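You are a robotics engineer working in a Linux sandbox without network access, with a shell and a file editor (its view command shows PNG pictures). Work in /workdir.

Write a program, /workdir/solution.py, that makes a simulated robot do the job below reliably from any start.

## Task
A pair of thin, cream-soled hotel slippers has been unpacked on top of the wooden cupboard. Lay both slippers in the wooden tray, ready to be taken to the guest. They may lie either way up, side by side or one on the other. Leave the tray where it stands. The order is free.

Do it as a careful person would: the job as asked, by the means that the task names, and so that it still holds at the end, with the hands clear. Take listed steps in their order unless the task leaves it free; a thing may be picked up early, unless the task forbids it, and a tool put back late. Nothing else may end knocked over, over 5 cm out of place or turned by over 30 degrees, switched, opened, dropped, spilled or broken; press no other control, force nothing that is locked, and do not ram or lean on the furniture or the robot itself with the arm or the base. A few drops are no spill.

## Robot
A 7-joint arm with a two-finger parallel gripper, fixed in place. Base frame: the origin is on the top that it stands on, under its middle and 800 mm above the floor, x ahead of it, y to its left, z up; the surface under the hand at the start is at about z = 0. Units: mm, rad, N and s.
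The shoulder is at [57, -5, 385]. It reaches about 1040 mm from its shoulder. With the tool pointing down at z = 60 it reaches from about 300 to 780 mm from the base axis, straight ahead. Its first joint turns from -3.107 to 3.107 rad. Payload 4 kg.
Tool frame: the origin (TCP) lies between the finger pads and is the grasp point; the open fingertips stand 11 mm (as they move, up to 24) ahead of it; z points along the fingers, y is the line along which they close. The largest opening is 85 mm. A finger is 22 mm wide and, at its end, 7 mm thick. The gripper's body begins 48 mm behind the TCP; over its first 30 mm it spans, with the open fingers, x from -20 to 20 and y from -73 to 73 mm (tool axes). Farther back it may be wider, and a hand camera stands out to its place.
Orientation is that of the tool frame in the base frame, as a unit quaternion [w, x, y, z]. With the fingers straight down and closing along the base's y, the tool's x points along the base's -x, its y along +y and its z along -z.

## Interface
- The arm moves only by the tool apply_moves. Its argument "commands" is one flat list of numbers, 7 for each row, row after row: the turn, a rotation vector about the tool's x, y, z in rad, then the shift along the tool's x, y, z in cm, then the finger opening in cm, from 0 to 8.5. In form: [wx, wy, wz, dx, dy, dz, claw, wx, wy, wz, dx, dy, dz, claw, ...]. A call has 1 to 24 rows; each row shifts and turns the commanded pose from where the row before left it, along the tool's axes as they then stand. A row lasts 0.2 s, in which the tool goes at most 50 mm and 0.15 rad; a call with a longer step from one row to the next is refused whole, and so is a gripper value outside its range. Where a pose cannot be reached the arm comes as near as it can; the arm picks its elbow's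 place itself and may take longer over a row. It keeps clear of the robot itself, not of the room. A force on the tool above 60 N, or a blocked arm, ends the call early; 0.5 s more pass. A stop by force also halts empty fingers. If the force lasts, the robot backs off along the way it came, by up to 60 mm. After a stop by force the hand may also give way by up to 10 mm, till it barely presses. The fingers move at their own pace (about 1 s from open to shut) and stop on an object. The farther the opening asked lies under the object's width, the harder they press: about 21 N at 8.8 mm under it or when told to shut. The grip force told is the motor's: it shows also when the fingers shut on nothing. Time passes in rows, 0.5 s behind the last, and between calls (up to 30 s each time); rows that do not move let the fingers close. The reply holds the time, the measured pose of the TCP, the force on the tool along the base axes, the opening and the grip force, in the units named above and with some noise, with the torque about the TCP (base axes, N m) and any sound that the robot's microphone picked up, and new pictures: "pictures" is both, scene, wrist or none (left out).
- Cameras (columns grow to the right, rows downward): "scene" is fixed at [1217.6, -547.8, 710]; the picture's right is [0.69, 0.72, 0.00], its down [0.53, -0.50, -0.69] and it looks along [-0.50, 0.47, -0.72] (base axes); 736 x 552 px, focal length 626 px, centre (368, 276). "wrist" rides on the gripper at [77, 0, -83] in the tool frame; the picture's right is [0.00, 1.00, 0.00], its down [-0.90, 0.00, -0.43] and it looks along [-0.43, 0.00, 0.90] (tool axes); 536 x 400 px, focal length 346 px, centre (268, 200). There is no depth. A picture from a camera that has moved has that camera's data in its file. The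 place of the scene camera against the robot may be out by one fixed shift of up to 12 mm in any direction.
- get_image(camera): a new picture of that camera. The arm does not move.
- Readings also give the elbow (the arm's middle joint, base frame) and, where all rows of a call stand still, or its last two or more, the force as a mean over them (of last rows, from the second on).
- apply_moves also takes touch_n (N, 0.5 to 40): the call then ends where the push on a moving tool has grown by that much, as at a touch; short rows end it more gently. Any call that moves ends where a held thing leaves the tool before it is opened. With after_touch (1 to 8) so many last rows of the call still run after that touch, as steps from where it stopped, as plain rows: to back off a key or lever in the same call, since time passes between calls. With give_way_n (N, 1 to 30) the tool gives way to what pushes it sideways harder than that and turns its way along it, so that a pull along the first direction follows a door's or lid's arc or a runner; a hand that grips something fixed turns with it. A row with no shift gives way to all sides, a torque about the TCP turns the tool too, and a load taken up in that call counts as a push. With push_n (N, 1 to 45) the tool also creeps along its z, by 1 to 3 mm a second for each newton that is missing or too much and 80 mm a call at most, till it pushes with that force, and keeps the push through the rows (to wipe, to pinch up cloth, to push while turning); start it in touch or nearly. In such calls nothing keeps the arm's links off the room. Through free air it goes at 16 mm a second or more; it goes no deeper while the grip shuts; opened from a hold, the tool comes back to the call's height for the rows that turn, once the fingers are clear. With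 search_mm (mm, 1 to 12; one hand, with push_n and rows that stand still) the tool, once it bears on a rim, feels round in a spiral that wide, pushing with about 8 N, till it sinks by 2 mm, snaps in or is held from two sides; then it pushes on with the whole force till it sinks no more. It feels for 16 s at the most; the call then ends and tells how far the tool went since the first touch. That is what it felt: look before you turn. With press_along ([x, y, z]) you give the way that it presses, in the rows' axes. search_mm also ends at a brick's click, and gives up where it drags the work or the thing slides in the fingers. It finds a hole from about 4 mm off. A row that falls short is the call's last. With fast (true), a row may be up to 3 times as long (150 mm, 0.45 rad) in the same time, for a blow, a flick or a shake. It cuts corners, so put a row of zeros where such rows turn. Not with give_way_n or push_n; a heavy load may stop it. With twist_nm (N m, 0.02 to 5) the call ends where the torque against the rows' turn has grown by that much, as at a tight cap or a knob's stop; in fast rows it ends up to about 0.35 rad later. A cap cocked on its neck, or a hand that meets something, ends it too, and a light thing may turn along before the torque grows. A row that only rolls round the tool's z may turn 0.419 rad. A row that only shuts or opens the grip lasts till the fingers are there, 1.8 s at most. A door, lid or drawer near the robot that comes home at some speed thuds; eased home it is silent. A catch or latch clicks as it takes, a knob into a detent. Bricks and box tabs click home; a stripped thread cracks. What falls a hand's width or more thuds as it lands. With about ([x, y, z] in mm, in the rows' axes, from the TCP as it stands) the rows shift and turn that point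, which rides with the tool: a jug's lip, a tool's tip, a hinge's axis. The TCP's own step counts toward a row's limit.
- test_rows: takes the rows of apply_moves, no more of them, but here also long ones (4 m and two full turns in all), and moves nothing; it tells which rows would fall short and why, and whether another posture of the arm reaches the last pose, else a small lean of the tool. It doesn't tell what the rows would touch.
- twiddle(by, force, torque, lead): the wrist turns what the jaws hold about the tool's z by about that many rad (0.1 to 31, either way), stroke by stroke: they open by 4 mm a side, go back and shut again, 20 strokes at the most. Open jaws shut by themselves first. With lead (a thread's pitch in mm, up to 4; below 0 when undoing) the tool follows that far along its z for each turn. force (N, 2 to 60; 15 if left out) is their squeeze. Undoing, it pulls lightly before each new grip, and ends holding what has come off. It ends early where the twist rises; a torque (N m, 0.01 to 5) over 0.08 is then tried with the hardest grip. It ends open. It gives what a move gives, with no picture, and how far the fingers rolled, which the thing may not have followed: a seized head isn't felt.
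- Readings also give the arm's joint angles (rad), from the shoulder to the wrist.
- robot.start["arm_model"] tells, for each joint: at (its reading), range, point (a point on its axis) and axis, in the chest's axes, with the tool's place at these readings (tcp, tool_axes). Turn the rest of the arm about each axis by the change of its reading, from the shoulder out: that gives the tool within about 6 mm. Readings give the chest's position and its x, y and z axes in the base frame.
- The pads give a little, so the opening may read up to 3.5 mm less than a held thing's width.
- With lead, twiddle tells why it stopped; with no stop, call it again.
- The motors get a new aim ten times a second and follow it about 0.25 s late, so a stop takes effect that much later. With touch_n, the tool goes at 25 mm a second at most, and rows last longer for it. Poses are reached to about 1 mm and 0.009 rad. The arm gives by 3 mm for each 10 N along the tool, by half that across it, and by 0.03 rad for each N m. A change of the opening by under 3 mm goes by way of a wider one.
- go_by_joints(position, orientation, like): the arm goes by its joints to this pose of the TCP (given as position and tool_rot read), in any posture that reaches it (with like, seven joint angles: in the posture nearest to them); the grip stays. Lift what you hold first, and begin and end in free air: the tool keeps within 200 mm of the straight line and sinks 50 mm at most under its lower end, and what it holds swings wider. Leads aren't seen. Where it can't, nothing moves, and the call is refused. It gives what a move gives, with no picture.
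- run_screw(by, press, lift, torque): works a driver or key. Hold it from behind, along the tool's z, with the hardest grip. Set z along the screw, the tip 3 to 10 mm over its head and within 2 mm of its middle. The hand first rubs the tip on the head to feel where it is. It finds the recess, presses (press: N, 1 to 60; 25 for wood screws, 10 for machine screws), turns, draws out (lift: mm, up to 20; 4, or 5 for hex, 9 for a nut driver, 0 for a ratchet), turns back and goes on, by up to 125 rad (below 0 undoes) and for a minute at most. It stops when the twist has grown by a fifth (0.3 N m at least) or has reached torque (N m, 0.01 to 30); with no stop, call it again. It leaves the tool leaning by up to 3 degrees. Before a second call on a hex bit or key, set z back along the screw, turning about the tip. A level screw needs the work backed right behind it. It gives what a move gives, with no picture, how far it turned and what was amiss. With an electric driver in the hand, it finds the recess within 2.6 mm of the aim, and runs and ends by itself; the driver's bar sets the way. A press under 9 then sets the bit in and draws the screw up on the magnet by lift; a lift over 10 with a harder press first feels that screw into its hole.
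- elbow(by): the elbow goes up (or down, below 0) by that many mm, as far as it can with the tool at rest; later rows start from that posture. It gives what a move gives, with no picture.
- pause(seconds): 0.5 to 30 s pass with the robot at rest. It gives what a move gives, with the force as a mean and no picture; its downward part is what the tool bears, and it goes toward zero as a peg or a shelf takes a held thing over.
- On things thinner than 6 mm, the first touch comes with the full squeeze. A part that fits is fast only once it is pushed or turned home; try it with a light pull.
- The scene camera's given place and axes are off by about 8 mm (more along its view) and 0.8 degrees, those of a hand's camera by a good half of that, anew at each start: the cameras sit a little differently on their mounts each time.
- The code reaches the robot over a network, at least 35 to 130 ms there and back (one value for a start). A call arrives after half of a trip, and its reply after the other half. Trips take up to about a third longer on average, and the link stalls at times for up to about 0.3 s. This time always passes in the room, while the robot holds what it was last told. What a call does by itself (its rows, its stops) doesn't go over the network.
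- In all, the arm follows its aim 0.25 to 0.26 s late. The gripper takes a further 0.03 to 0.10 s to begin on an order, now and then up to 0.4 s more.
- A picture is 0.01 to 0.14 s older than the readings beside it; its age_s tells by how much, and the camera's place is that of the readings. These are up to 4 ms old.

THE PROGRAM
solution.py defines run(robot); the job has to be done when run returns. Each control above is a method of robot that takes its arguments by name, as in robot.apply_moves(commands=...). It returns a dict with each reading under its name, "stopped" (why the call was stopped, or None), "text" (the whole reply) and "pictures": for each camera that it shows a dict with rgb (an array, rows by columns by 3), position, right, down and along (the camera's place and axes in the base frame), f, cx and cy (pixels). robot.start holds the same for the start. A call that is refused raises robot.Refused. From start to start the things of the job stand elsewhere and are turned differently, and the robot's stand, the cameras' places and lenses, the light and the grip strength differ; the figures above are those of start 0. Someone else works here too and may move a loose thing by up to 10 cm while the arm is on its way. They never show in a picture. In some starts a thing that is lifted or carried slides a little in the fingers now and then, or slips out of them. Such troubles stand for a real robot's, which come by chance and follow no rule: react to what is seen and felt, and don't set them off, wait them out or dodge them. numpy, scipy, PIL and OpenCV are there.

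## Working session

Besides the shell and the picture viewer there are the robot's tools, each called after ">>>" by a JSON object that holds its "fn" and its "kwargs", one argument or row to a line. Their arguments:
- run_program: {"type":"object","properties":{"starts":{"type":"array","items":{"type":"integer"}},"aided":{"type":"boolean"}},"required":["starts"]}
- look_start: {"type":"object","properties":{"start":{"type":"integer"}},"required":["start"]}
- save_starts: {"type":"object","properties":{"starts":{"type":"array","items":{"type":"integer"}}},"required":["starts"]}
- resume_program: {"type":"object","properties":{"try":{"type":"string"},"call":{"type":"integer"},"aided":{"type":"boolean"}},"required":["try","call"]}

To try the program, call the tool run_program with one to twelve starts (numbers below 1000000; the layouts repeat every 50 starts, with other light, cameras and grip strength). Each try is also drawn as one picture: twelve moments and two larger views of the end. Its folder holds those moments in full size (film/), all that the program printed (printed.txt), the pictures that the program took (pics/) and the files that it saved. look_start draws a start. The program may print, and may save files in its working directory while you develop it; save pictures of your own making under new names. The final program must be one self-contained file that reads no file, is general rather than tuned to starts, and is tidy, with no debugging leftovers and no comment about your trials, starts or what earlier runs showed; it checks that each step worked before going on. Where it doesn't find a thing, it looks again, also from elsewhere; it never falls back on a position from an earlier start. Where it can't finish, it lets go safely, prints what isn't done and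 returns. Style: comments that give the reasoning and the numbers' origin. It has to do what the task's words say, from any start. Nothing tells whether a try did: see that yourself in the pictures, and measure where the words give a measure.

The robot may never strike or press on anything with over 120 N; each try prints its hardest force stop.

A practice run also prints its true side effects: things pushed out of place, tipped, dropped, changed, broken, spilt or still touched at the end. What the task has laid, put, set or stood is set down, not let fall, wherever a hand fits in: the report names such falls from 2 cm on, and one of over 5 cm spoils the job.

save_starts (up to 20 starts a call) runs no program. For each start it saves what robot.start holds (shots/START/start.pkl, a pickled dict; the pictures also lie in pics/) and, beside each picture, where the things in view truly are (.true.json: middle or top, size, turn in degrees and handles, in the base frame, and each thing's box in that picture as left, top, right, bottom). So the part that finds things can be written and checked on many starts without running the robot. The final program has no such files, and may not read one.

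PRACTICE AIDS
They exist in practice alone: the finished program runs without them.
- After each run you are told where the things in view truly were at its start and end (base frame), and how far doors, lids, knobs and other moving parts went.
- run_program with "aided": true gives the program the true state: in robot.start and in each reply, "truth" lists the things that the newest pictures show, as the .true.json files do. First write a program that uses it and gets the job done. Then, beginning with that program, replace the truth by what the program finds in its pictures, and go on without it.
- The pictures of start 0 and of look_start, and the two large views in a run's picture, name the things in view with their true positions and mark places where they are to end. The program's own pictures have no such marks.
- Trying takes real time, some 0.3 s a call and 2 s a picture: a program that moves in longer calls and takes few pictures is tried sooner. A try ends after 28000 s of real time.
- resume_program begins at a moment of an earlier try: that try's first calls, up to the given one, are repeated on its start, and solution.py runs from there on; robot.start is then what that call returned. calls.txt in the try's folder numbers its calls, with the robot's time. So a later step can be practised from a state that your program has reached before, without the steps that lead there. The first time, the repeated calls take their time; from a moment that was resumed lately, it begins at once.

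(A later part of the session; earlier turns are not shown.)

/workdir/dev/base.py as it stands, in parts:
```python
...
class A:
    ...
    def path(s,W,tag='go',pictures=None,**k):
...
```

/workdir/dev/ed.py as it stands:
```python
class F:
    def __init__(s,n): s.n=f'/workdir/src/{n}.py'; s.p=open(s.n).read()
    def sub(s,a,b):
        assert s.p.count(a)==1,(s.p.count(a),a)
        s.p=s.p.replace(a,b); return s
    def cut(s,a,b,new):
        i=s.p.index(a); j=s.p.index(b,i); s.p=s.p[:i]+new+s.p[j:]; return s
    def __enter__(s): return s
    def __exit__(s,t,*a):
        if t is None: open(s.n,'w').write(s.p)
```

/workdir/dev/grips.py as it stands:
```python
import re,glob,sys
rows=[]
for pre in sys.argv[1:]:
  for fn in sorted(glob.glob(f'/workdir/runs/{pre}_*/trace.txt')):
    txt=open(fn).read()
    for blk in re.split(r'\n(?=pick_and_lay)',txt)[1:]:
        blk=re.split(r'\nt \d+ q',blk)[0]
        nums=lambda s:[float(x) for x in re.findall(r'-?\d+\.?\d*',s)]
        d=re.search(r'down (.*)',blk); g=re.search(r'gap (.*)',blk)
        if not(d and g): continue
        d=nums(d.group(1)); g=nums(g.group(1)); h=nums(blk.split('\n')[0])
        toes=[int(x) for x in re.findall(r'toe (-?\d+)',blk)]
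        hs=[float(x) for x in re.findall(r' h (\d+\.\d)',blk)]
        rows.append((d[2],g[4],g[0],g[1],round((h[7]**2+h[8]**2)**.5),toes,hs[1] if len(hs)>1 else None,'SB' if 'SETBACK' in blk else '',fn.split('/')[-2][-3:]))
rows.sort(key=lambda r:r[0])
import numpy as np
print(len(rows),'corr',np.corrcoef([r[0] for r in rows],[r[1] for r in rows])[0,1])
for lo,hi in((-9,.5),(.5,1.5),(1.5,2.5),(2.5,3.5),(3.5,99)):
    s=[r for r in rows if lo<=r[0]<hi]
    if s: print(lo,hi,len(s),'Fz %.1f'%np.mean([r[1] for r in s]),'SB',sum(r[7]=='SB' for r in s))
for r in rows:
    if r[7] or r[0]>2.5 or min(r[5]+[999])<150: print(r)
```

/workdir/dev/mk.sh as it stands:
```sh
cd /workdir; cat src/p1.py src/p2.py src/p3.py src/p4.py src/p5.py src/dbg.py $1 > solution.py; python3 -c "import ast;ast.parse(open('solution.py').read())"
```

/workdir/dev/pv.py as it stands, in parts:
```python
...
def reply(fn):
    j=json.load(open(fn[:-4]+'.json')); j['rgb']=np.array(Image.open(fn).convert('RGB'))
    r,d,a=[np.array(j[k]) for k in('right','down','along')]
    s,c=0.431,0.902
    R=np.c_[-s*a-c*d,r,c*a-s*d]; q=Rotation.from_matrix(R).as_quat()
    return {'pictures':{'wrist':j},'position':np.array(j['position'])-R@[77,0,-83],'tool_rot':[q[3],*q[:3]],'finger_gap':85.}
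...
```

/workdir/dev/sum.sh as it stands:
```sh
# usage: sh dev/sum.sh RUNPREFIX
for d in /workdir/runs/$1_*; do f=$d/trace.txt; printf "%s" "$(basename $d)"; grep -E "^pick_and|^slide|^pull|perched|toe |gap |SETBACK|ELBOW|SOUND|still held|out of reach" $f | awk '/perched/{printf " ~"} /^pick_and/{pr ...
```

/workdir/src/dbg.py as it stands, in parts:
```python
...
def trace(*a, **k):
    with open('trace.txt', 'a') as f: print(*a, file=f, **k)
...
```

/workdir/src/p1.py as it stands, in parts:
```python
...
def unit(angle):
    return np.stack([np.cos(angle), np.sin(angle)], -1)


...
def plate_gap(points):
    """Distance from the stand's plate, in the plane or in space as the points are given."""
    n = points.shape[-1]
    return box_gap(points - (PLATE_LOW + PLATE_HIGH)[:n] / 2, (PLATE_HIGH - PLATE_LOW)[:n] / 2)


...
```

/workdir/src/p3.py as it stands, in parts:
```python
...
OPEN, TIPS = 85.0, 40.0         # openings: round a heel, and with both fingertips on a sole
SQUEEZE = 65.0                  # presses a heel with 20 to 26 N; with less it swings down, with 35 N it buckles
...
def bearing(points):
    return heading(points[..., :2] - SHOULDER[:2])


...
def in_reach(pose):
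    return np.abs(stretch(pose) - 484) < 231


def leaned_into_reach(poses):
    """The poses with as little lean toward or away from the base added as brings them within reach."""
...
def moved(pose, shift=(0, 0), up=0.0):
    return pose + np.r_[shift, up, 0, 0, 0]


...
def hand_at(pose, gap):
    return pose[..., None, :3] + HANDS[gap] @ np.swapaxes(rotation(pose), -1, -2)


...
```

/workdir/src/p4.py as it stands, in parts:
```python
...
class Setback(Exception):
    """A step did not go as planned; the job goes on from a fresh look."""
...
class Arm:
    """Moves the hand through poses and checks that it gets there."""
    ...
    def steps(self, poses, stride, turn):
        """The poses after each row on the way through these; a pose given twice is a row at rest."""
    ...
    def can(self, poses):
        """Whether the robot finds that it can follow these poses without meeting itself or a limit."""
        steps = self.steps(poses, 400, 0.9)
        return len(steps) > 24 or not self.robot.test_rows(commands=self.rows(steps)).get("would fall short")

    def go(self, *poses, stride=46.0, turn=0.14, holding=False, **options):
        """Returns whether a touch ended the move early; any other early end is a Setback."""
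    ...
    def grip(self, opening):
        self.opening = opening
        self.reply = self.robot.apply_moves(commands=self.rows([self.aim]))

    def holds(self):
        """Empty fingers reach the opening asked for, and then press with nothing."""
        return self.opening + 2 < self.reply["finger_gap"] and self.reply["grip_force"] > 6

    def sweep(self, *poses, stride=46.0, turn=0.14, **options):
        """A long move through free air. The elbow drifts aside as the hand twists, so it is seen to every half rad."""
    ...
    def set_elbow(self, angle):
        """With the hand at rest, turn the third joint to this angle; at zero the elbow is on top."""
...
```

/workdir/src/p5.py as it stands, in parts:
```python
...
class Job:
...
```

>>> {"fn": "run_program", "kwargs": {
  "starts": [224,208,210,214,215,216,221,227,229,236,244,247]
}}

```text
start 224: the program ran to its end; ended at 196 s after 108 calls; force stops 0; side effects: none; picture: runs/032_start224/film.png
truly, at the start (base frame, mm): grey-edged slipper middle [28.0, 362.0, 6.0]; tea tray top [-21.0, 897.0, 9.0], turned -70.0 degrees; grey-edged slipper middle [-119.0, 358.0, 6.0]
truly, at the end (base frame, mm): grey-edged slipper middle [-42.0, 888.0, 24.0]; tea tray top [-21.0, 897.0, 9.0], turned -70.0 degrees; grey-edged slipper middle [-52.0, 887.0, 15.0]
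truly, parts that move: top amenity cupboard drawer slides from 0 (shut) to 308 (open) mm: 0 at the start, 0 to 0 on the way, 0 at the end; middle amenity cupboard drawer slides from 0 (shut) to 308 (open) mm: 0 at the start, 0 to 0 on the way, 0 at the end
Both slippers lie in the tray.

start 208: the program ran to its end; ended at 343 s after 200 calls; force stops 0; side effects: none; picture: runs/032_start208/film.png
truly, at the start (base frame, mm): grey-edged slipper middle [307.0, -44.0, 6.0]; tea tray top [515.0, 58.0, 14.0], turned -97.0 degrees; grey-edged slipper middle [284.0, 114.0, 6.0]; wooden tray middle [516.0, 58.0, 36.0], turned -97.0 degrees
truly, at the end (base frame, mm): grey-edged slipper middle [531.0, 66.0, 21.0]; tea tray top [514.0, 63.0, 9.0], turned -97.0 degrees; grey-edged slipper middle [488.0, 120.0, 15.0]; wooden tray middle [514.0, 63.0, 31.0], turned -97.0 degrees
truly, parts that move: top amenity cupboard drawer slides from 0 (shut) to 308 (open) mm: 0 at the start, 0 to 0 on the way, 0 at the end; middle amenity cupboard drawer slides from 0 (shut) to 308 (open) mm: 0 at the start, 0 to 0 on the way, 0 at the end
Both slippers lie in the tray.

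start 210: the program ran to its end; ended at 146 s after 78 calls; force stops 0; side effects: none; picture: runs/032_start210/film.png
truly, at the start (base frame, mm): grey-edged slipper middle [316.0, -39.0, 16.0]; tea tray top [651.0, -11.0, 12.0], turned -179.0 degrees; grey-edged slipper middle [268.0, 123.0, 6.0]; wooden tray middle [651.0, -11.0, 34.0], turned -179.0 degrees
truly, at the end (base frame, mm): grey-edged slipper middle [703.0, -7.0, 23.0]; tea tray top [659.0, -9.0, 9.0], turned -179.0 degrees; grey-edged slipper middle [632.0, 14.0, 15.0]; wooden tray middle [659.0, -9.0, 31.0], turned -179.0 degrees
truly, parts that move: top amenity cupboard drawer slides from 0 (shut) to 308 (open) mm: 0 at the start, 0 to 0 on the way, 0 at the end; left amenity cupboard door turns from 0 (shut) to 108 (open) degrees: 0 at the start, 0 to 0 on the way, 0 at the end; middle amenity cupboard drawer slides from 0 (shut) to 308 (open) mm: 0 at the start, 0 to 0 on the way, 0 at the end
Both slippers lie in the tray.

start 214: the program ran to its end; ended at 237 s after 132 calls; force stops 0; side effects: none; picture: runs/032_start214/film.png
truly, at the start (base frame, mm): grey-edged slipper middle [271.0, -79.0, 6.0]; tea tray top [566.0, 135.0, 12.0], turned 174.0 degrees; grey-edged slipper middle [221.0, 116.0, 6.0]; wooden tray middle [567.0, 135.0, 34.0], turned 174.0 degrees
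truly, at the end (base frame, mm): grey-edged slipper middle [562.0, 144.0, 15.0]; tea tray top [564.0, 136.0, 9.0], turned 173.0 degrees; grey-edged slipper middle [550.0, 106.0, 23.0]; wooden tray middle [564.0, 136.0, 31.0], turned 173.0 degrees
truly, parts that move: left amenity cupboard door turns from 0 (shut) to 108 (open) degrees: 0 at the start, 0 to 0 on the way, 0 at the end
Both slippers lie in the tray.

start 215: the program ran to its end; ended at 269 s after 153 calls; force stops 0; side effects: none; picture: runs/032_start215/film.png
truly, at the start (base frame, mm): grey-edged slipper middle [310.0, -30.0, 6.0]; tea tray top [630.0, -18.0, 13.0], turned 161.0 degrees; grey-edged slipper middle [290.0, 122.0, 6.0]; wooden tray middle [631.0, -19.0, 35.0], turned 161.0 degrees
truly, at the end (base frame, mm): grey-edged slipper middle [662.0, -60.0, 20.0]; tea tray top [629.0, -16.0, 9.0], turned 159.0 degrees; grey-edged slipper middle [586.0, 15.0, 15.0]; wooden tray middle [629.0, -16.0, 31.0], turned 159.0 degrees
truly, parts that move: top amenity cupboard drawer slides from 0 (shut) to 308 (open) mm: 0 at the start, 0 to 0 on the way, 0 at the end; middle amenity cupboard drawer slides from 0 (shut) to 308 (open) mm: 0 at the start, 0 to 0 on the way, 0 at the end
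Both slippers lie in the tray.

start 216: the program ran to its end; ended at 361 s after 203 calls; force stops 0; side effects: none; picture: runs/032_start216/film.png
truly, at the start (base frame, mm): grey-edged slipper middle [391.0, -82.0, 6.0]; tea tray top [608.0, 46.0, 14.0], turned -139.0 degrees; grey-edged slipper middle [264.0, 70.0, 6.0]; wooden tray middle [608.0, 47.0, 36.0], turned -139.0 degrees
truly, at the end (base frame, mm): grey-edged slipper middle [618.0, 19.0, 21.0]; tea tray top [605.0, 35.0, 9.0], turned -141.0 degrees; grey-edged slipper middle [590.0, 68.0, 15.0]; wooden tray middle [605.0, 35.0, 31.0], turned -141.0 degrees
truly, parts that move: top amenity cupboard drawer slides from 0 (shut) to 308 (open) mm: 0 at the start, 0 to 0 on the way, 0 at the end; middle amenity cupboard drawer slides from 0 (shut) to 308 (open) mm: 0 at the start, 0 to 0 on the way, 0 at the end; left amenity cupboard door turns from 0 (shut) to 108 (open) degrees: 0 at the start, 0 to 0 on the way, 0 at the end
Both slippers lie in the tray.

start 221: the program ran to its end; ended at 209 s after 113 calls; force stops 0; side effects: none; picture: runs/032_start221/film.png
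truly, at the start (base frame, mm): grey-edged slipper middle [328.0, -85.0, 6.0]; tea tray top [654.0, 98.0, 13.0], turned 0.0 degrees; grey-edged slipper middle [335.0, 111.0, 6.0]; wooden tray middle [654.0, 98.0, 35.0], turned 0.0 degrees
truly, at the end (base frame, mm): grey-edged slipper middle [648.0, 86.0, 15.0]; tea tray top [649.0, 99.0, 9.0], turned -1.0 degrees; grey-edged slipper middle [647.0, 134.0, 22.0]; wooden tray middle [649.0, 99.0, 31.0], turned -1.0 degrees
truly, parts that move: top amenity cupboard drawer slides from 0 (shut) to 308 (open) mm: 0 at the start, 0 to 0 on the way, 0 at the end; left amenity cupboard door turns from 0 (shut) to 108 (open) degrees: 0 at the start, 0 to 0 on the way, 0 at the end
Both slippers lie in the tray.

start 227: the program ran to its end; ended at 235 s after 133 calls; force stops 0; side effects: none; picture: runs/032_start227/film.png
truly, at the start (base frame, mm): grey-edged slipper middle [342.0, -29.0, 6.0]; tea tray top [679.0, 75.0, 13.0], turned 169.0 degrees; grey-edged slipper middle [333.0, 120.0, 6.0]; wooden tray middle [679.0, 75.0, 35.0], turned 169.0 degrees
truly, at the end (base frame, mm): grey-edged slipper middle [738.0, 67.0, 23.0]; tea tray top [691.0, 76.0, 9.0], turned 169.0 degrees; grey-edged slipper middle [643.0, 77.0, 15.0]; wooden tray middle [691.0, 76.0, 31.0], turned 169.0 degrees
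truly, parts that move: top amenity cupboard drawer slides from 0 (shut) to 308 (open) mm: 0 at the start, 0 to 0 on the way, 0 at the end; left amenity cupboard door turns from 0 (shut) to 108 (open) degrees: 0 at the start, 0 to 0 on the way, 0 at the end
Both slippers lie in the tray.

start 229: the program ran to its end; ended at 276 s after 154 calls; force stops 0; side effects: none; picture: runs/032_start229/film.png
truly, at the start (base frame, mm): grey-edged slipper middle [340.0, -5.0, 6.0]; tea tray top [642.0, -7.0, 13.0], turned 168.0 degrees; grey-edged slipper middle [280.0, 113.0, 6.0]; wooden tray middle [643.0, -7.0, 35.0], turned 168.0 degrees
truly, at the end (base frame, mm): grey-edged slipper middle [687.0, 3.0, 23.0]; tea tray top [637.0, -6.0, 9.0], turned 169.0 degrees; grey-edged slipper middle [591.0, 10.0, 15.0]; wooden tray middle [637.0, -6.0, 31.0], turned 169.0 degrees
truly, parts that move: top amenity cupboard drawer slides from 0 (shut) to 308 (open) mm: 0 at the start, 0 to 0 on the way, 0 at the end; left amenity cupboard door turns from 0 (shut) to 108 (open) degrees: 0 at the start, 0 to 0 on the way, 0 at the end; middle amenity cupboard drawer slides from 0 (shut) to 308 (open) mm: 0 at the start, 0 to 0 on the way, 0 at the end
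Both slippers lie in the tray.

start 236: the program ran to its end; ended at 482 s after 271 calls; force stops 0; side effects: none; picture: runs/032_start236/film.png
truly, at the start (base frame, mm): grey-edged slipper middle [339.0, -91.0, 6.0]; tea tray top [564.0, -45.0, 14.0], turned 177.0 degrees; grey-edged slipper middle [352.0, 65.0, 6.0]; wooden tray middle [564.0, -45.0, 36.0], turned 177.0 degrees
truly, at the end (base frame, mm): grey-edged slipper middle [550.0, -79.0, 21.0]; tea tray top [552.0, -54.0, 9.0], turned -179.0 degrees; grey-edged slipper middle [506.0, -30.0, 16.0]; wooden tray middle [552.0, -54.0, 31.0], turned -179.0 degrees
truly, parts that move: top amenity cupboard drawer slides from 0 (shut) to 308 (open) mm: 0 at the start, 0 to 0 on the way, 0 at the end; middle amenity cupboard drawer slides from 0 (shut) to 308 (open) mm: 0 at the start, 0 to 0 on the way, 0 at the end; left amenity cupboard door turns from 0 (shut) to 108 (open) degrees: 0 at the start, 0 to 0 on the way, 0 at the end
Both slippers lie in the tray.

start 244: the program ran to its end; ended at 195 s after 114 calls; force stops 0; side effects: none; picture: runs/032_start244/film.png
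truly, at the start (base frame, mm): grey-edged slipper middle [343.0, -102.0, 6.0]; tea tray top [629.0, 37.0, 12.0], turned 157.0 degrees; grey-edged slipper middle [295.0, 62.0, 6.0]; wooden tray middle [630.0, 37.0, 34.0], turned 157.0 degrees
truly, at the end (base frame, mm): grey-edged slipper middle [626.0, 42.0, 15.0]; tea tray top [628.0, 38.0, 9.0], turned 157.0 degrees; grey-edged slipper middle [610.0, 10.0, 23.0]; wooden tray middle [628.0, 38.0, 31.0], turned 157.0 degrees
truly, parts that move: top amenity cupboard drawer slides from 0 (shut) to 308 (open) mm: 0 at the start, 0 to 0 on the way, 0 at the end; left amenity cupboard door turns from 0 (shut) to 108 (open) degrees: 0 at the start, 0 to 0 on the way, 0 at the end
Both slippers lie in the tray.

start 247: the program ran to its end; ended at 292 s after 171 calls; force stops 0; side effects: none; picture: runs/032_start247/film.png
truly, at the start (base frame, mm): grey-edged slipper middle [269.0, -33.0, 6.0]; tea tray top [553.0, 53.0, 12.0], turned 136.0 degrees; grey-edged slipper middle [181.0, 108.0, 6.0]; wooden tray middle [553.0, 53.0, 34.0], turned 136.0 degrees
truly, at the end (base frame, mm): grey-edged slipper middle [553.0, 56.0, 15.0]; tea tray top [551.0, 52.0, 9.0], turned 136.0 degrees; grey-edged slipper middle [532.0, 33.0, 23.0]; wooden tray middle [551.0, 52.0, 31.0], turned 136.0 degrees
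truly, parts that move: top amenity cupboard drawer slides from 0 (shut) to 308 (open) mm: 0 at the start, 0 to 0 on the way, 0 at the end; left amenity cupboard door turns from 0 (shut) to 108 (open) degrees: 0 at the start, 0 to 0 on the way, 0 at the end
Both slippers lie in the tray.
```

```bash
cd /workdir; sh dev/sum.sh 032 | cut -c1-300; grep -h "REFUSED" runs/032*/trace.txt | cut -c1-250; grep -h ELBOW runs/032*/trace.txt | cut -c1-90; python3 dev/grips.py 031 032; python3 - <<'E'
from PIL import Image
import glob
fs=sorted(glob.glob('/workdir/runs/032_*/film.png'))
W=Image.new('RGB',(4*400,3*300))
for i,f in enumerate(fs):
    im=Image.open(f); W.paste(im.crop((53,600,587,1000)).resize((400,300)),(i%4*400,i//4*300))
W.save('/workdir/m0.png')
E
```

```text
032_start208 U P(26) 234 243 U U S P E81 E77 E63 E75(25) 209 208
032_start210 P E81(30) 207 299 P(33) 265 258
032_start214 S P(32) 192 199 U P(35) 234 290
032_start215 S P(27) 299 215 U S P(29) 307 217
032_start216 U P(34) 208 207 U U S P(34) 171 199
032_start221 P(31) 188 199 U P(35) 273 240
032_start224 P(19) 217 182 S P(20) 206 215
032_start227 U P(24) 274 299 U P(22) 262 291
032_start229 S P(23) 284 298 U S P(22) 155 137
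032_start236 U U U U U S P E89(25) 259 300 S P(25) 217 171
032_start244 P(26) 225 204 U P(27) 259 233
032_start247 U S P(31) 190 181 U S P(30) 233 267
      q3 -0.61 to -0.25 REFUSED it found no way there; nothing moved
      q3 -0.60 to -0.25 REFUSED it found no way there; nothing moved
      q3 -0.63 to -0.25 REFUSED it found no way there; nothing moved
      ELBOW 81 nominal 111 [ 0.6  1.   0.1  2.4  1.4  0.3 -0.5] t 298.7
      ELBOW 77 nominal 110 [ 0.6  1.   0.2  2.4  1.5  0.2 -0.6] t 299.7
      ELBOW 63 nominal 104 [ 0.6  1.1  0.2  2.4  1.6  0.2 -0.8] t 301.8
      ELBOW 75 nominal 87 [ 0.6  1.1  0.1  2.4  1.3  0.3 -0.5] t 303.8
      ELBOW 81 nominal 125 [ 0.6  1.   0.2  2.3  0.4 -0.3 -0.8] t 43.1
      ELBOW 89 nominal 86 [ 0.4  1.  -0.   2.5 -0.  -0.3 -0.7] t 334.6
36 corr 0.38200590041311705
-9 0.5 32 Fz 11.7 SB 0
0.5 1.5 4 Fz 14.8 SB 0
(-0.3, 10.1, 78.7, 22.4, 0, [155, 137], 76.1, '', '229')
```

View /workdir/m0.png

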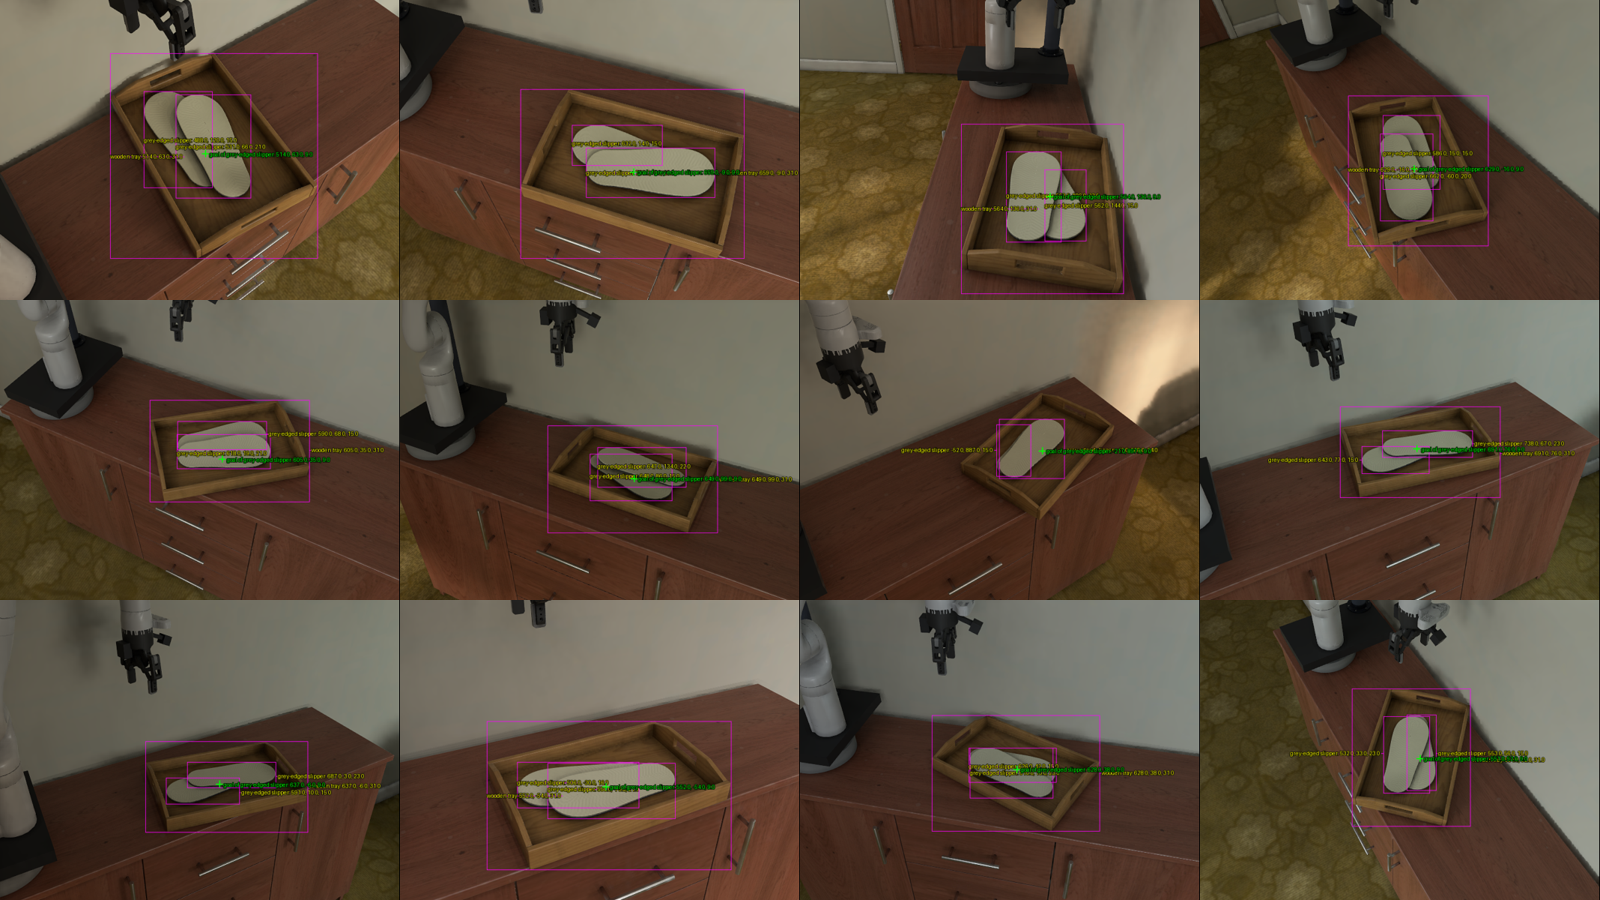

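```bash
cd /workdir && python3 - <<'E'
import sys; sys.path.insert(0,'dev')
from ed import F
with F('p4') as f:
    f.sub("self.set_elbow(-0.25 * self.wall_side)","self.set_elbow(-0.35 * self.wall_side)")
    f.sub("if abs(joints[2] - angle) < 0.35:","if abs(joints[2] - angle) < 0.3:")
E
cat > dev/drop.py <<'E'


_carry = Job.carry
_state = {"n": 0}
def _dropping(self, hold, lie, goal, pose, trail):
    _state["n"] += 1
    rng = np.random.default_rng(int(self.robot.start["pictures"]["scene"]["rgb"].sum()) % 100000)
    which, share = rng.integers(1, 3), rng.uniform(0.15, 0.9)
    if _state["n"] != which:
        return _carry(self, hold, lie, goal, pose, trail)
    calls = []
    self.arm.sweep = lambda *p, **k: calls.extend(p)
    _carry(self, hold, lie, goal, pose, [])
    del self.arm.sweep
    self.arm.sweep(*calls[:max(int(share * len(calls)), 1)], stride=25, turn=0.1)
    self.arm.grip(OPEN)
    self.arm.go(self.arm.aim, self.arm.aim, self.arm.aim)
    self.arm.go(moved(self.arm.aim, up=30), moved(self.arm.aim, up=0), fast=True)
    self.arm.grip(SQUEEZE)
    r = self.robot.get_image(camera="scene")
    trace("DROPPED", which, "%.2f" % share, self.arm.holds(), [t for t in r.get("truth", []) if "slipper" in str(t)])
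    raise Setback("harness drop")
Job.carry = _dropping
E
sh dev/mk.sh dev/drop.py
```

```text
(no output)
```

>>> {"fn": "run_program", "kwargs": {
  "starts": [217,228,252,253,257,261,268,273,276,283,287,293],
  "aided": true
}}

```text
start 217: the program ran to its end; ended at 216 s after 120 calls; force stops 0; side effects: none; picture: runs/033_start217/film.png
truly, at the start (base frame, mm): grey-edged slipper middle [312.0, -78.0, 6.0]; tea tray top [776.0, -29.0, 9.0], turned 97.0 degrees; grey-edged slipper middle [308.0, 69.0, 6.0]; wooden tray middle [776.0, -29.0, 31.0], turned 97.0 degrees
truly, at the end (base frame, mm): grey-edged slipper middle [753.0, -54.0, 23.0]; tea tray top [776.0, -29.0, 9.0], turned 97.0 degrees; grey-edged slipper middle [754.0, 20.0, 15.0]
truly, parts that move: top amenity cupboard drawer slides from 0 (shut) to 308 (open) mm: 0 at the start, 0 to 0 on the way, 0 at the end; middle amenity cupboard drawer slides from 0 (shut) to 308 (open) mm: 0 at the start, 0 to 0 on the way, 0 at the end; left amenity cupboard door turns from 0 (shut) to 108 (open) degrees: 0 at the start, 0 to 0 on the way, 0 at the end
Trying again: harness drop.
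Both slippers lie in the tray.

start 228: the program ran to its end; ended at 291 s after 166 calls; force stops 0; side effects: none; picture: runs/033_start228/film.png
truly, at the start (base frame, mm): grey-edged slipper middle [312.0, -28.0, 6.0]; tea tray top [776.0, 56.0, 9.0], turned 86.0 degrees; grey-edged slipper middle [308.0, 119.0, 6.0]
truly, at the end (base frame, mm): grey-edged slipper middle [745.0, 60.0, 15.0]; tea tray top [776.0, 56.0, 9.0], turned 86.0 degrees; grey-edged slipper middle [792.0, 105.0, 23.0]
truly, parts that move: top amenity cupboard drawer slides from 0 (shut) to 308 (open) mm: 0 at the start, 0 to 0 on the way, 0 at the end; middle amenity cupboard drawer slides from 0 (shut) to 308 (open) mm: 0 at the start, 0 to 0 on the way, 0 at the end; left amenity cupboard door turns from 0 (shut) to 108 (open) degrees: 0 at the start, 0 to 0 on the way, 0 at the end
Trying again: harness drop.
Both slippers lie in the tray.

start 252: the program ran to its end; ended at 199 s after 109 calls; force stops 0; side effects: none; picture: runs/033_start252/film.png
truly, at the start (base frame, mm): grey-edged slipper middle [312.0, -28.0, 6.0]; tea tray top [686.0, 28.0, 9.0], turned -4.0 degrees; grey-edged slipper middle [308.0, 119.0, 6.0]
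truly, at the end (base frame, mm): grey-edged slipper middle [730.0, 22.0, 22.0]; tea tray top [686.0, 28.0, 9.0], turned -4.0 degrees; grey-edged slipper middle [657.0, 52.0, 15.0]; wooden tray middle [686.0, 28.0, 31.0], turned -4.0 degrees
truly, parts that move: left amenity cupboard door turns from 0 (shut) to 108 (open) degrees: 0 at the start, 0 to 0 on the way, 0 at the end
Trying again: harness drop.
Both slippers lie in the tray.

start 253: the program ran to its end; ended at 215 s after 117 calls; force stops 0; side effects: none; picture: runs/033_start253/film.png
truly, at the start (base frame, mm): grey-edged slipper middle [362.0, -28.0, 6.0]; tea tray top [875.0, -11.0, 9.0], turned 169.0 degrees; grey-edged slipper middle [358.0, 119.0, 6.0]
truly, at the end (base frame, mm): grey-edged slipper middle [875.0, -25.0, 15.0]; tea tray top [875.0, -11.0, 9.0], turned 169.0 degrees; grey-edged slipper middle [882.0, 7.0, 23.0]
truly, parts that move: top amenity cupboard drawer slides from 0 (shut) to 308 (open) mm: 0 at the start, 0 to 0 on the way, 0 at the end; left amenity cupboard door turns from 0 (shut) to 108 (open) degrees: 0 at the start, 0 to 0 on the way, 0 at the end; middle amenity cupboard drawer slides from 0 (shut) to 308 (open) mm: 0 at the start, 0 to 0 on the way, 0 at the end
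Trying again: harness drop.
Both slippers lie in the tray.

start 257: the program ran to its end; ended at 364 s after 192 calls; force stops 0; side effects: none; picture: runs/033_start257/film.png
truly, at the start (base frame, mm): grey-edged slipper middle [310.0, -27.0, 6.0]; tea tray top [630.0, 87.0, 9.0], turned -162.0 degrees; grey-edged slipper middle [221.0, 93.0, 6.0]; wooden tray middle [630.0, 87.0, 31.0], turned -162.0 degrees
truly, at the end (base frame, mm): grey-edged slipper middle [663.0, 82.0, 23.0]; tea tray top [636.0, 89.0, 9.0], turned -162.0 degrees; grey-edged slipper middle [584.0, 92.0, 15.0]; wooden tray middle [636.0, 89.0, 31.0], turned -162.0 degrees
truly, parts that move: top amenity cupboard drawer slides from 0 (shut) to 308 (open) mm: 0 at the start, 0 to 0 on the way, 0 at the end; left amenity cupboard door turns from 0 (shut) to 108 (open) degrees: 0 at the start, 0 to 0 on the way, 0 at the end; middle amenity cupboard drawer slides from 0 (shut) to 308 (open) mm: 0 at the start, 0 to 0 on the way, 0 at the end
Trying again: stopped in row 2: the arm was blocked (forearm on something outside); the commanded pose is now the measured one.
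Trying again: harness drop.
Trying again: stopped in row 2: the arm was blocked (forearm on something outside); the commanded pose is now the measured one.
Trying again: stopped in row 2: the arm was blocked (forearm on something outside); the commanded pose is now the measured one.
Trying again: stopped in row 6: the arm was blocked (forearm on something outside); the commanded pose is now the measured one.
Trying again: stopped in row 6: the arm was blocked (forearm on something outside); the commanded pose is now the measured one.
Both slippers lie in the tray.

start 261: the program ran to its end; ended at 205 s after 118 calls; force stops 0; side effects: none; picture: runs/033_start261/film.png
truly, at the start (base frame, mm): grey-edged slipper middle [362.0, -28.0, 6.0]; tea tray top [717.0, 51.0, 9.0], turned -75.0 degrees; grey-edged slipper middle [358.0, 119.0, 6.0]
truly, at the end (base frame, mm): grey-edged slipper middle [733.0, 55.0, 23.0]; tea tray top [717.0, 51.0, 9.0], turned -75.0 degrees; grey-edged slipper middle [701.0, 47.0, 15.0]; wooden tray middle [717.0, 51.0, 31.0], turned -75.0 degrees
truly, parts that move: top amenity cupboard drawer slides from 0 (shut) to 308 (open) mm: 0 at the start, 0 to 0 on the way, 0 at the end; middle amenity cupboard drawer slides from 0 (shut) to 308 (open) mm: 0 at the start, 0 to 0 on the way, 0 at the end; left amenity cupboard door turns from 0 (shut) to 108 (open) degrees: 0 at the start, 0 to 0 on the way, 0 at the end
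Trying again: harness drop.
Both slippers lie in the tray.

start 268: the program ran to its end; ended at 303 s after 164 calls; force stops 0; side effects: none; picture: runs/033_start268/film.png
truly, at the start (base frame, mm): grey-edged slipper middle [312.0, -28.0, 6.0]; tea tray top [882.0, 45.0, 9.0], turned 127.0 degrees; grey-edged slipper middle [308.0, 119.0, 6.0]
truly, at the end (base frame, mm): grey-edged slipper middle [858.0, 27.0, 24.0]; tea tray top [882.0, 45.0, 9.0], turned 127.0 degrees; grey-edged slipper middle [867.0, 36.0, 15.0]
truly, parts that move: top amenity cupboard drawer slides from 0 (shut) to 308 (open) mm: 0 at the start, 0 to 0 on the way, 0 at the end
Trying again: harness drop.
Both slippers lie in the tray.

start 273: the program ran to its end; ended at 245 s after 140 calls; force stops 0; side effects: none; picture: runs/033_start273/film.png
truly, at the start (base frame, mm): grey-edged slipper middle [362.0, -28.0, 6.0]; tea tray top [688.0, 68.0, 9.0], turned 87.0 degrees; grey-edged slipper middle [358.0, 119.0, 6.0]; wooden tray middle [688.0, 68.0, 31.0], turned 87.0 degrees
truly, at the end (base frame, mm): grey-edged slipper middle [688.0, 69.0, 15.0]; tea tray top [688.0, 68.0, 9.0], turned 87.0 degrees; grey-edged slipper middle [719.0, 116.0, 24.0]; wooden tray middle [688.0, 68.0, 31.0], turned 87.0 degrees
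truly, parts that move: top amenity cupboard drawer slides from 0 (shut) to 308 (open) mm: 0 at the start, 0 to 0 on the way, 0 at the end; middle amenity cupboard drawer slides from 0 (shut) to 308 (open) mm: 0 at the start, 0 to 0 on the way, 0 at the end; left amenity cupboard door turns from 0 (shut) to 108 (open) degrees: 0 at the start, 0 to 0 on the way, 0 at the end
Trying again: harness drop.
Trying again: the fingertips did not find the sole.
Both slippers lie in the tray.

start 276: the program ran to its end; ended at 222 s after 133 calls; force stops 0; side effects: none; picture: runs/033_start276/film.png
truly, at the start (base frame, mm): grey-edged slipper middle [362.0, -78.0, 6.0]; tea tray top [825.0, -20.0, 9.0], turned 102.0 degrees; grey-edged slipper middle [358.0, 69.0, 6.0]
truly, at the end (base frame, mm): grey-edged slipper middle [842.0, 30.0, 18.0]; tea tray top [825.0, -20.0, 9.0], turned 102.0 degrees; grey-edged slipper middle [785.0, -24.0, 15.0]
truly, parts that move: left amenity cupboard door turns from 0 (shut) to 108 (open) degrees: 0 at the start, 0 to 0 on the way, 0 at the end
Trying again: harness drop.
Both slippers lie in the tray.

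start 283: the program ran to its end; ended at 221 s after 121 calls; force stops 0; side effects: none; picture: runs/033_start283/film.png
truly, at the start (base frame, mm): grey-edged slipper middle [362.0, -28.0, 6.0]; tea tray top [800.0, 30.0, 9.0], turned -154.0 degrees; grey-edged slipper middle [358.0, 119.0, 6.0]; wooden tray middle [800.0, 30.0, 31.0], turned -154.0 degrees
truly, at the end (base frame, mm): grey-edged slipper middle [799.0, 39.0, 15.0]; tea tray top [800.0, 30.0, 9.0], turned -154.0 degrees; grey-edged slipper middle [806.0, 18.0, 23.0]
truly, parts that move: top amenity cupboard drawer slides from 0 (shut) to 308 (open) mm: 0 at the start, 0 to 0 on the way, 0 at the end; left amenity cupboard door turns from 0 (shut) to 108 (open) degrees: 0 at the start, 0 to 0 on the way, 0 at the end; middle amenity cupboard drawer slides from 0 (shut) to 308 (open) mm: 0 at the start, 0 to 0 on the way, 0 at the end
Trying again: harness drop.
Both slippers lie in the tray.

start 287: the program ran to its end; ended at 219 s after 118 calls; force stops 0; side effects: none; picture: runs/033_start287/film.png
truly, at the start (base frame, mm): grey-edged slipper middle [312.0, -28.0, 6.0]; tea tray top [655.0, 76.0, 9.0], turned -92.0 degrees; grey-edged slipper middle [308.0, 119.0, 6.0]; wooden tray middle [655.0, 76.0, 31.0], turned -92.0 degrees
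truly, at the end (base frame, mm): grey-edged slipper middle [680.0, 113.0, 22.0]; tea tray top [655.0, 76.0, 9.0], turned -92.0 degrees; grey-edged slipper middle [628.0, 79.0, 15.0]; wooden tray middle [655.0, 76.0, 31.0], turned -92.0 degrees
truly, parts that move: top amenity cupboard drawer slides from 0 (shut) to 308 (open) mm: 0 at the start, 0 to 0 on the way, 0 at the end; middle amenity cupboard drawer slides from 0 (shut) to 308 (open) mm: 0 at the start, 0 to 0 on the way, 0 at the end; left amenity cupboard door turns from 0 (shut) to 108 (open) degrees: 0 at the start, 0 to 0 on the way, 0 at the end
Trying again: harness drop.
Both slippers lie in the tray.

start 293: the program ran to its end; ended at 288 s after 163 calls; force stops 0; side effects: none; picture: runs/033_start293/film.png
truly, at the start (base frame, mm): grey-edged slipper middle [312.0, -78.0, 6.0]; tea tray top [766.0, 30.0, 9.0], turned -4.0 degrees; grey-edged slipper middle [308.0, 69.0, 6.0]
truly, at the end (base frame, mm): grey-edged slipper middle [789.0, 32.0, 23.0]; tea tray top [766.0, 30.0, 9.0], turned -4.0 degrees; grey-edged slipper middle [720.0, 41.0, 15.0]
truly, parts that move: top amenity cupboard drawer slides from 0 (shut) to 308 (open) mm: 0 at the start, 0 to 0 on the way, 0 at the end; left amenity cupboard door turns from 0 (shut) to 108 (open) degrees: 0 at the start, 0 to 0 on the way, 0 at the end
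Trying again: harness drop.
Trying again: the fingertips did not find the sole.
Trying again: stopped in row 4: the held thing left the tool; the commanded pose is now the measured one.
Trying again: the fingertips did not find the sole.
Both slippers lie in the tray.
```

```bash
cd /workdir && sh dev/sum.sh 033 | cut -c1-330; grep -v "^      h" runs/033_start257/trace.txt | cut -c1-170
```

```text
033_start217 P(27) 216 [harness drop] P(26) 299 189 P(29) 220 166
033_start228 P(25) 235 [harness drop] ~ S P(25) 188 186 S P(26) 242 282
033_start252 P(30) 275 [harness drop] ~ P(30) 274 273 P(31) 199 200
033_start253 P(34) 191 [harness drop] P(35) 209 208 P(35) 250 291
033_start257 P E56 [stopped in row 2: the arm was blocked (forea] P(29) 299 [harness drop] ~ P E87 E48 E58 [stopped in row 2: the arm was blocked (forea] E58 ~ P E86 E46 E45 E57 [stopped in row 2: the arm was blocked (forea] E57 ~ P E45 [stopped in row 6: the arm was blocked (forea] E45 ~ P E58 [stopped in row 6: the arm was blo
033_start261 P(25) 235 [harness drop] P(23) 289 297 P(24) 191 173
033_start268 P(18) 191 [harness drop] ~ S P(19) 216 215 S P(19) 199 201
033_start273 P(32) 241 [harness drop] P(31) 209 213 U [the fingertips did not find the sole] ~ P(28) 286 276
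033_start276 P(20) 233 [harness drop] P(20) 173 182 P(22) 182 140 HELD
033_start283 P(34) 200 [harness drop] ~ P(30) 230 214 P(33) 258 205
033_start287 P(29) 244 [harness drop] ~ P(31) 301 253 P(28) 191 171
033_start293 P(32) 200 [harness drop] P(28) 241 231 U [the fingertips did not find the sole] ~ P(6) [stopped in row 4: the held thing left the to] U [the fingertips did not find the sole] ~ P(30) 203 189
      q3 -0.89 to -0.35 > -0.35 in 2.2 s [-0.4 -0.2  0.5] 
      q3 -0.05 to -0.35 > -0.34 in 1.6 s [ 0.1 -0.   0.1] 
t 19 q [ 0.1  0.6 -0.1  0.9  0.1  1.5 -0. ] tray (627 88 18) out (231 94 -172) (298 -30 18) in
pick_and_lay [230.8  93.9 187.8] [329.3 107.4  12.3   7.8   7.9   1.1]
      q3 0.04 to -0.35 > -0.27 in 3.7 s [ 1.4 -0.4  2. ] 
   close [1.9 0.9] z 11 sole 56/56
      ELBOW 56 nominal 149 [ 0.8  0.9  0.5  2.4  0.9 -0.5 -1.2] t 39.9
   stop: stopped in row 2: the arm was blocked (forearm on something outside); the commanded pose is now the measured one
SETBACK stopped in row 2: the arm was blocked (forearm on something outside); the commanded pose is now the measured one
      q3 -1.08 to -0.35 > -0.36 in 2.6 s [-5.1 -0.7 -1.9] 
t 53 q [ 0.   0.6 -0.3  1.   0.2  1.4 -0.1] tray (627 88 18) out (230 94 -172) (298 -30 18) in
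pick_and_lay [230.2  93.6 188.1] [328.7 107.6  12.3   8.1   7.9   1.1]
      q3 0.03 to -0.35 > -0.32 in 4.2 s [1.3 5.7 0.8] 
   close [2.4 0.8] z 13 sole 54/54
   down [-0.1 -0.6 -0.1] [0.2, -0.4, 0.5] True
   gap 76.5 29.5 [-0.4, -1.4, 14.9]
   toe 299 slope 30 behind 114
      q3 -0.80 to -0.35 > -0.35 in 2.0 s [-0.7 -0.3 -0.8] 
DROPPED 1 0.53 False [{'name': 'grey-edged slipper', 'centre': [310.0, -27.0, 6.0], 'corners': [[428.0, -29.0, 6.0], [403.0, 46.0, 6.0], [172.0, -38.0, 5.0], [193.0, -101
SETBACK harness drop
t 106 q [-0.   0.4 -0.4  1.7  0.2  1.1 -0.2] tray (628 88 18) out (298 -31 18) in perched [392.3 102.6 182.3  59.2 -20.3   4. ]
pick_and_lay [392.3 102.6 182.3  59.2 -20.3   4. ] [488.2 105.8  86.7   1.8  28.5  -3. ]
      ELBOW 87 nominal 188 [ 0.9  0.6  0.7  2.3  0.7 -0.2 -1.1] t 123.9
   close [0.8 1.1] z 67 sole 48/48
      ELBOW 48 nominal 171 [ 0.9  0.8  0.7  2.3  0.6 -0.4 -1.1] t 127.9
      ELBOW 58 nominal 171 [ 0.9  0.8  0.6  2.3  0.5 -0.3 -1. ] t 129.7
   stop: stopped in row 2: the arm was blocked (forearm on something outside); the commanded pose is now the measured one
SETBACK stopped in row 2: the arm was blocked (forearm on something outside); the commanded pose is now the measured one
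      ELBOW 58 nominal 172 [ 0.9  0.8  0.6  2.3  0.5 -0.3 -1. ] t 130.4
t 141 q [ 0.   0.4 -0.4  1.7  0.2  1.1 -0.1] tray (627 88 18) out (299 -30 18) in perched [392.1 102.6 182.3  59.2 -20.3   4. ]
pick_and_lay [392.1 102.6 182.3  59.2 -20.3   4. ] [488.  105.8  86.7   1.8  28.5  -3. ]
      ELBOW 86 nominal 188 [ 0.9  0.6  0.7  2.3  0.7 -0.2 -1.1] t 158.5
   close [1.1 1.1] z 68 sole 42/42
      ELBOW 46 nominal 172 [ 0.9  0.8  0.7  2.3  0.6 -0.3 -1.1] t 162.5
      ELBOW 45 nominal 171 [ 0.9  0.8  0.7  2.3  0.6 -0.4 -1.1] t 163.5
      ELBOW 57 nominal 166 [ 0.9  0.8  0.6  2.3  0.5 -0.3 -1. ] t 165.2
   stop: stopped in row 2: the arm was blocked (forearm on something outside); the commanded pose is now the measured one
SETBACK stopped in row 2: the arm was blocked (forearm on something outside); the commanded pose is now the measured one
      ELBOW 57 nominal 172 [ 0.9  0.8  0.6  2.3  0.5 -0.3 -1. ] t 166.0
t 177 q [-0.   0.4 -0.4  1.7  0.2  1.1 -0.2] tray (628 88 18) out (299 -30 18) in perched [391.9 102.7 182.3  59.2 -20.3   4. ]
pick_and_lay [391.9 102.7 182.3  59.2 -20.3   4. ] [486.7 105.8  85.9   2.1  35.5  -2.7]
      ELBOW 45 nominal 171 [ 1.1  0.6  0.9  2.4  0.8 -0.4 -1.2] t 195.8
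   stop: stopped in row 6: the arm was blocked (forearm on something outside); the commanded pose is now the measured one
SETBACK stopped in row 6: the arm was blocked (forearm on something outside); the commanded pose is now the measured one
      ELBOW 45 nominal 190 [ 1.1  0.6  0.9  2.4  0.8 -0.4 -1.2] t 196.6
t 208 q [-0.1  0.4 -0.5  1.7  0.2  1.1 -0.2] tray (627 88 18) out (298 -31 18) in perched [393.3 102.5 182.2  60.  -20.9   2.3]
pick_and_lay [393.3 102.5 182.2  60.  -20.9   2.3] [487.7 105.8  87.7   2.   36.   -1. ]
      ELBOW 58 nominal 179 [ 1.   0.6  0.9  2.5  0.6 -0.4 -1. ] t 228.1
   stop: stopped in row 6: the arm was blocked (forearm on something outside); the commanded pose is now the measured one
SETBACK stopped in row 6: the arm was blocked (forearm on something outside); the commanded pose is now the measured one
      ELBOW 58 nominal 191 [ 1.   0.6  0.9  2.5  0.6 -0.4 -1. ] t 228.8
t 241 q [-0.1  0.4 -0.5  1.6  0.2  1.1 -0.2] tray (628 88 18) out (298 -31 18) in perched [392.2 102.8 182.3  59.2 -20.3   4. ]
pick_and_lay [392.2 102.8 182.3  59.2 -20.3   4. ] [489.5 106.1  87.3   1.5  20.5  -3.3]
   close [1.  0.9] z 67 sole 60/60
   down [ 2.7 -0.2 -4.4] [-0.4, -0.3, 0.3] False
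   gap 72.8 27.4 [-0.7, -0.2, 0.4]
   toe 260 slope 20 behind 117
   tray change [-1.  -1.7  0.2]
   toe 243 slope 16 behind 117
   laid [-0.7  0.3  8.2] False [0.3, -0.5, -0.3] 72.6
   open 85.4 0.0
      q3 -0.72 to -0.35 > -0.35 in 1.7 s [-1.5 -1.2 -1.5] 
t 303 q [-0.1  0.3 -0.4  1.7  0.1  1.1 -0.1] tray (627 88 18) out (297 -31 18) in (586 89 -177)
pick_and_lay [296.9 -30.7  18.2] [205.9 -60.5  14.4  18.2 -26.6  -8.7]
   close [ 2.2 -0.2] z 9 sole 12/12
   down [1.  1.4 0.6] [0.4, -0.4, 0.0] True
   gap 77.0 28.4 [-0.5, -0.1, 8.6]
   toe 200 slope 6 behind 120
   tray change [ 6.1 -0.2  0.1]
   toe 209 slope 8 behind 120
   laid [-1.8 -1.2 12.4] True [0.6, -1.7, 1.3] 74.2
   open 85.2 0.0
t 364 q [ 0.   0.3 -0.3  1.8  0.1  1.1 -0.1] tray (633 90 18) out in (592 91 -178) (651 75 27)
```

View /workdir/runs/033_start257/film.png

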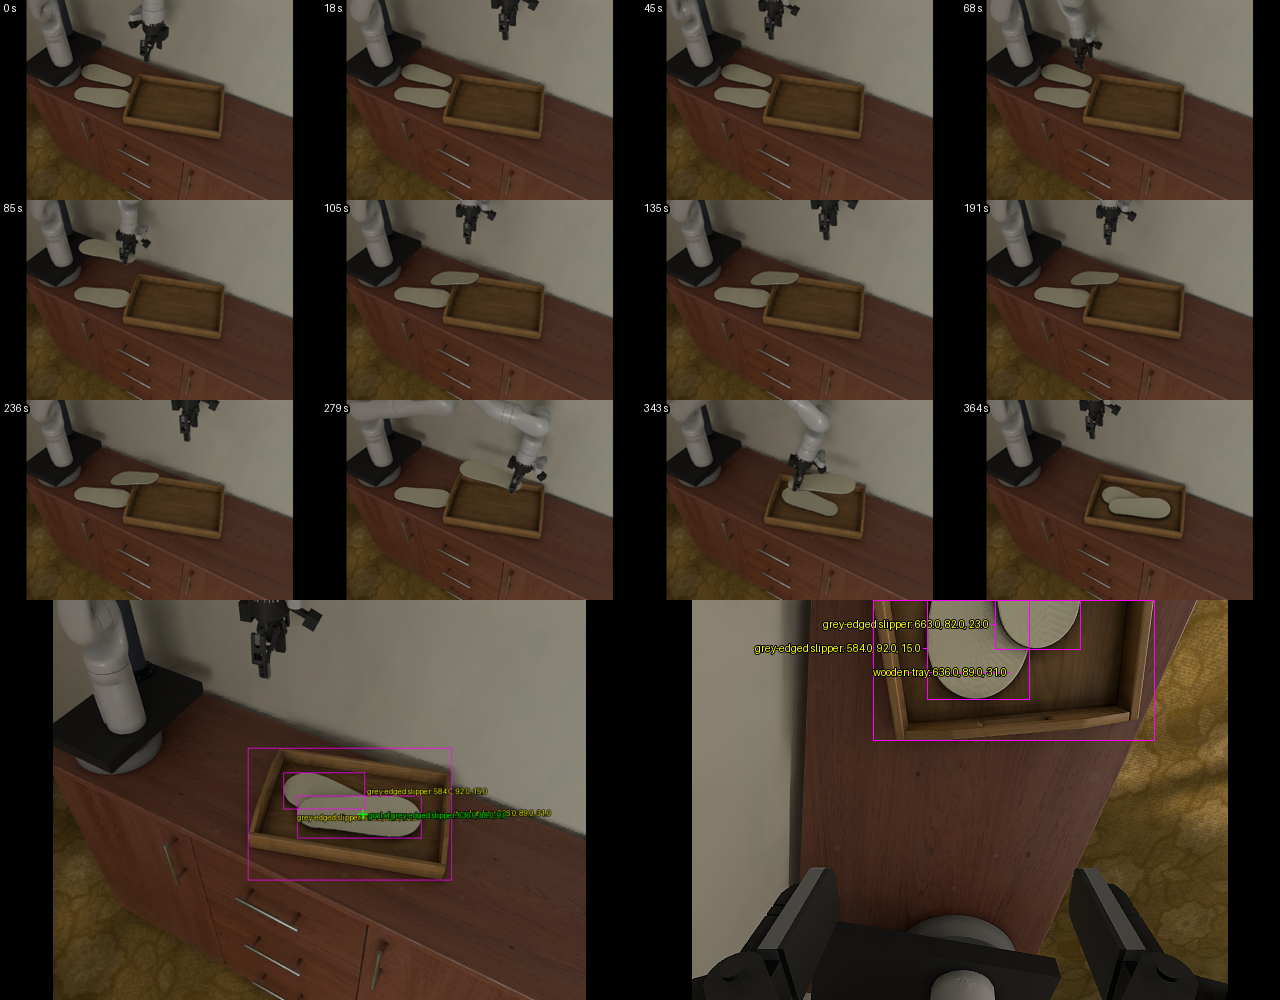

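```bash
cd /workdir && cat > dev/gbj.py <<'E'


def run(robot):
    import json
    arm = Arm(robot)
    rng = np.random.default_rng(int(robot.start["pictures"]["scene"]["rgb"].sum()) % 1000)
    log = []
    def rec(tag): log.append(dict(tag=tag, q=arm.reply["joint angles"], aim=arm.aim.tolist(), elbow=arm.reply["elbow"], t=arm.reply["t"]))
    rec("start")
    n = 0
    while n < 40:
        xy = np.r_[rng.uniform(230, 600), rng.uniform(-150, 20)]
        h = bearing(xy) + rng.uniform(-2.4, 3.2) * (rng.random() < .5)
        p = leaned_into_reach(np.r_[xy, rng.uniform(90, 200), h, rng.uniform(0, .5) * unit(rng.normal() * .7)])
        way = np.array(arm.steps([p], 46, .14))
        if not in_reach(way).all() or plate_gap(hand_at(way, OPEN)).min() < 15 or not arm.can([p]): continue
        n += 1
        try:
            if rng.random() < .4 or arm.reply["elbow"][1] > 100:
                arm.set_elbow(rng.uniform(-.6, .1)); rec("set")
            arm.go(p); rec("go")
        except Setback as e:
            print(e); rec("set")
    json.dump(dict(model=robot.start["arm_model"], log=log), open("log.json", "w"))
E
sh dev/mk.sh dev/gbj.py
```

```text
(no output)
```

>>> {"fn": "run_program", "kwargs": {
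  "starts": [1,3],
  "aided": true
}}

```text
start 1: the program ran to its end; ended at 169 s after 95 calls; force stops 0; side effects: none; picture: runs/034_start1/film.png
truly, at the start (base frame, mm): grey-edged slipper middle [362.0, -28.0, 6.0]; tea tray top [934.0, 90.0, 9.0], turned 19.0 degrees; grey-edged slipper middle [358.0, 119.0, 6.0]
truly, at the end (base frame, mm): grey-edged slipper middle [362.0, -28.0, 6.0]; tea tray top [934.0, 90.0, 9.0], turned 19.0 degrees; grey-edged slipper middle [358.0, 119.0, 6.0]; top amenity cupboard drawer middle [550.0, 3.0, -170.0], slid to 0.0 (shut 0.0, open 308.0)
truly, parts that move: top amenity cupboard drawer slides from 0 (shut) to 308 (open) mm: 0 at the start, 0 to 0 on the way, 0 at the end

start 3: the program ran to its end; ended at 179 s after 101 calls; force stops 0; side effects: none; picture: runs/034_start3/film.png
truly, at the start (base frame, mm): grey-edged slipper middle [362.0, -28.0, 6.0]; tea tray top [875.0, -11.0, 9.0], turned 169.0 degrees; grey-edged slipper middle [358.0, 119.0, 6.0]
truly, at the end (base frame, mm): grey-edged slipper middle [362.0, -28.0, 6.0]; tea tray top [875.0, -11.0, 9.0], turned 169.0 degrees; grey-edged slipper middle [358.0, 119.0, 6.0]; top amenity cupboard drawer middle [550.0, 4.0, -170.0], slid to 0.0 (shut 0.0, open 308.0); wooden tray middle [875.0, -11.0, 31.0], turned 169.0 degrees
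truly, parts that move: top amenity cupboard drawer slides from 0 (shut) to 308 (open) mm: 0 at the start, 0 to 0 on the way, 0 at the end
```

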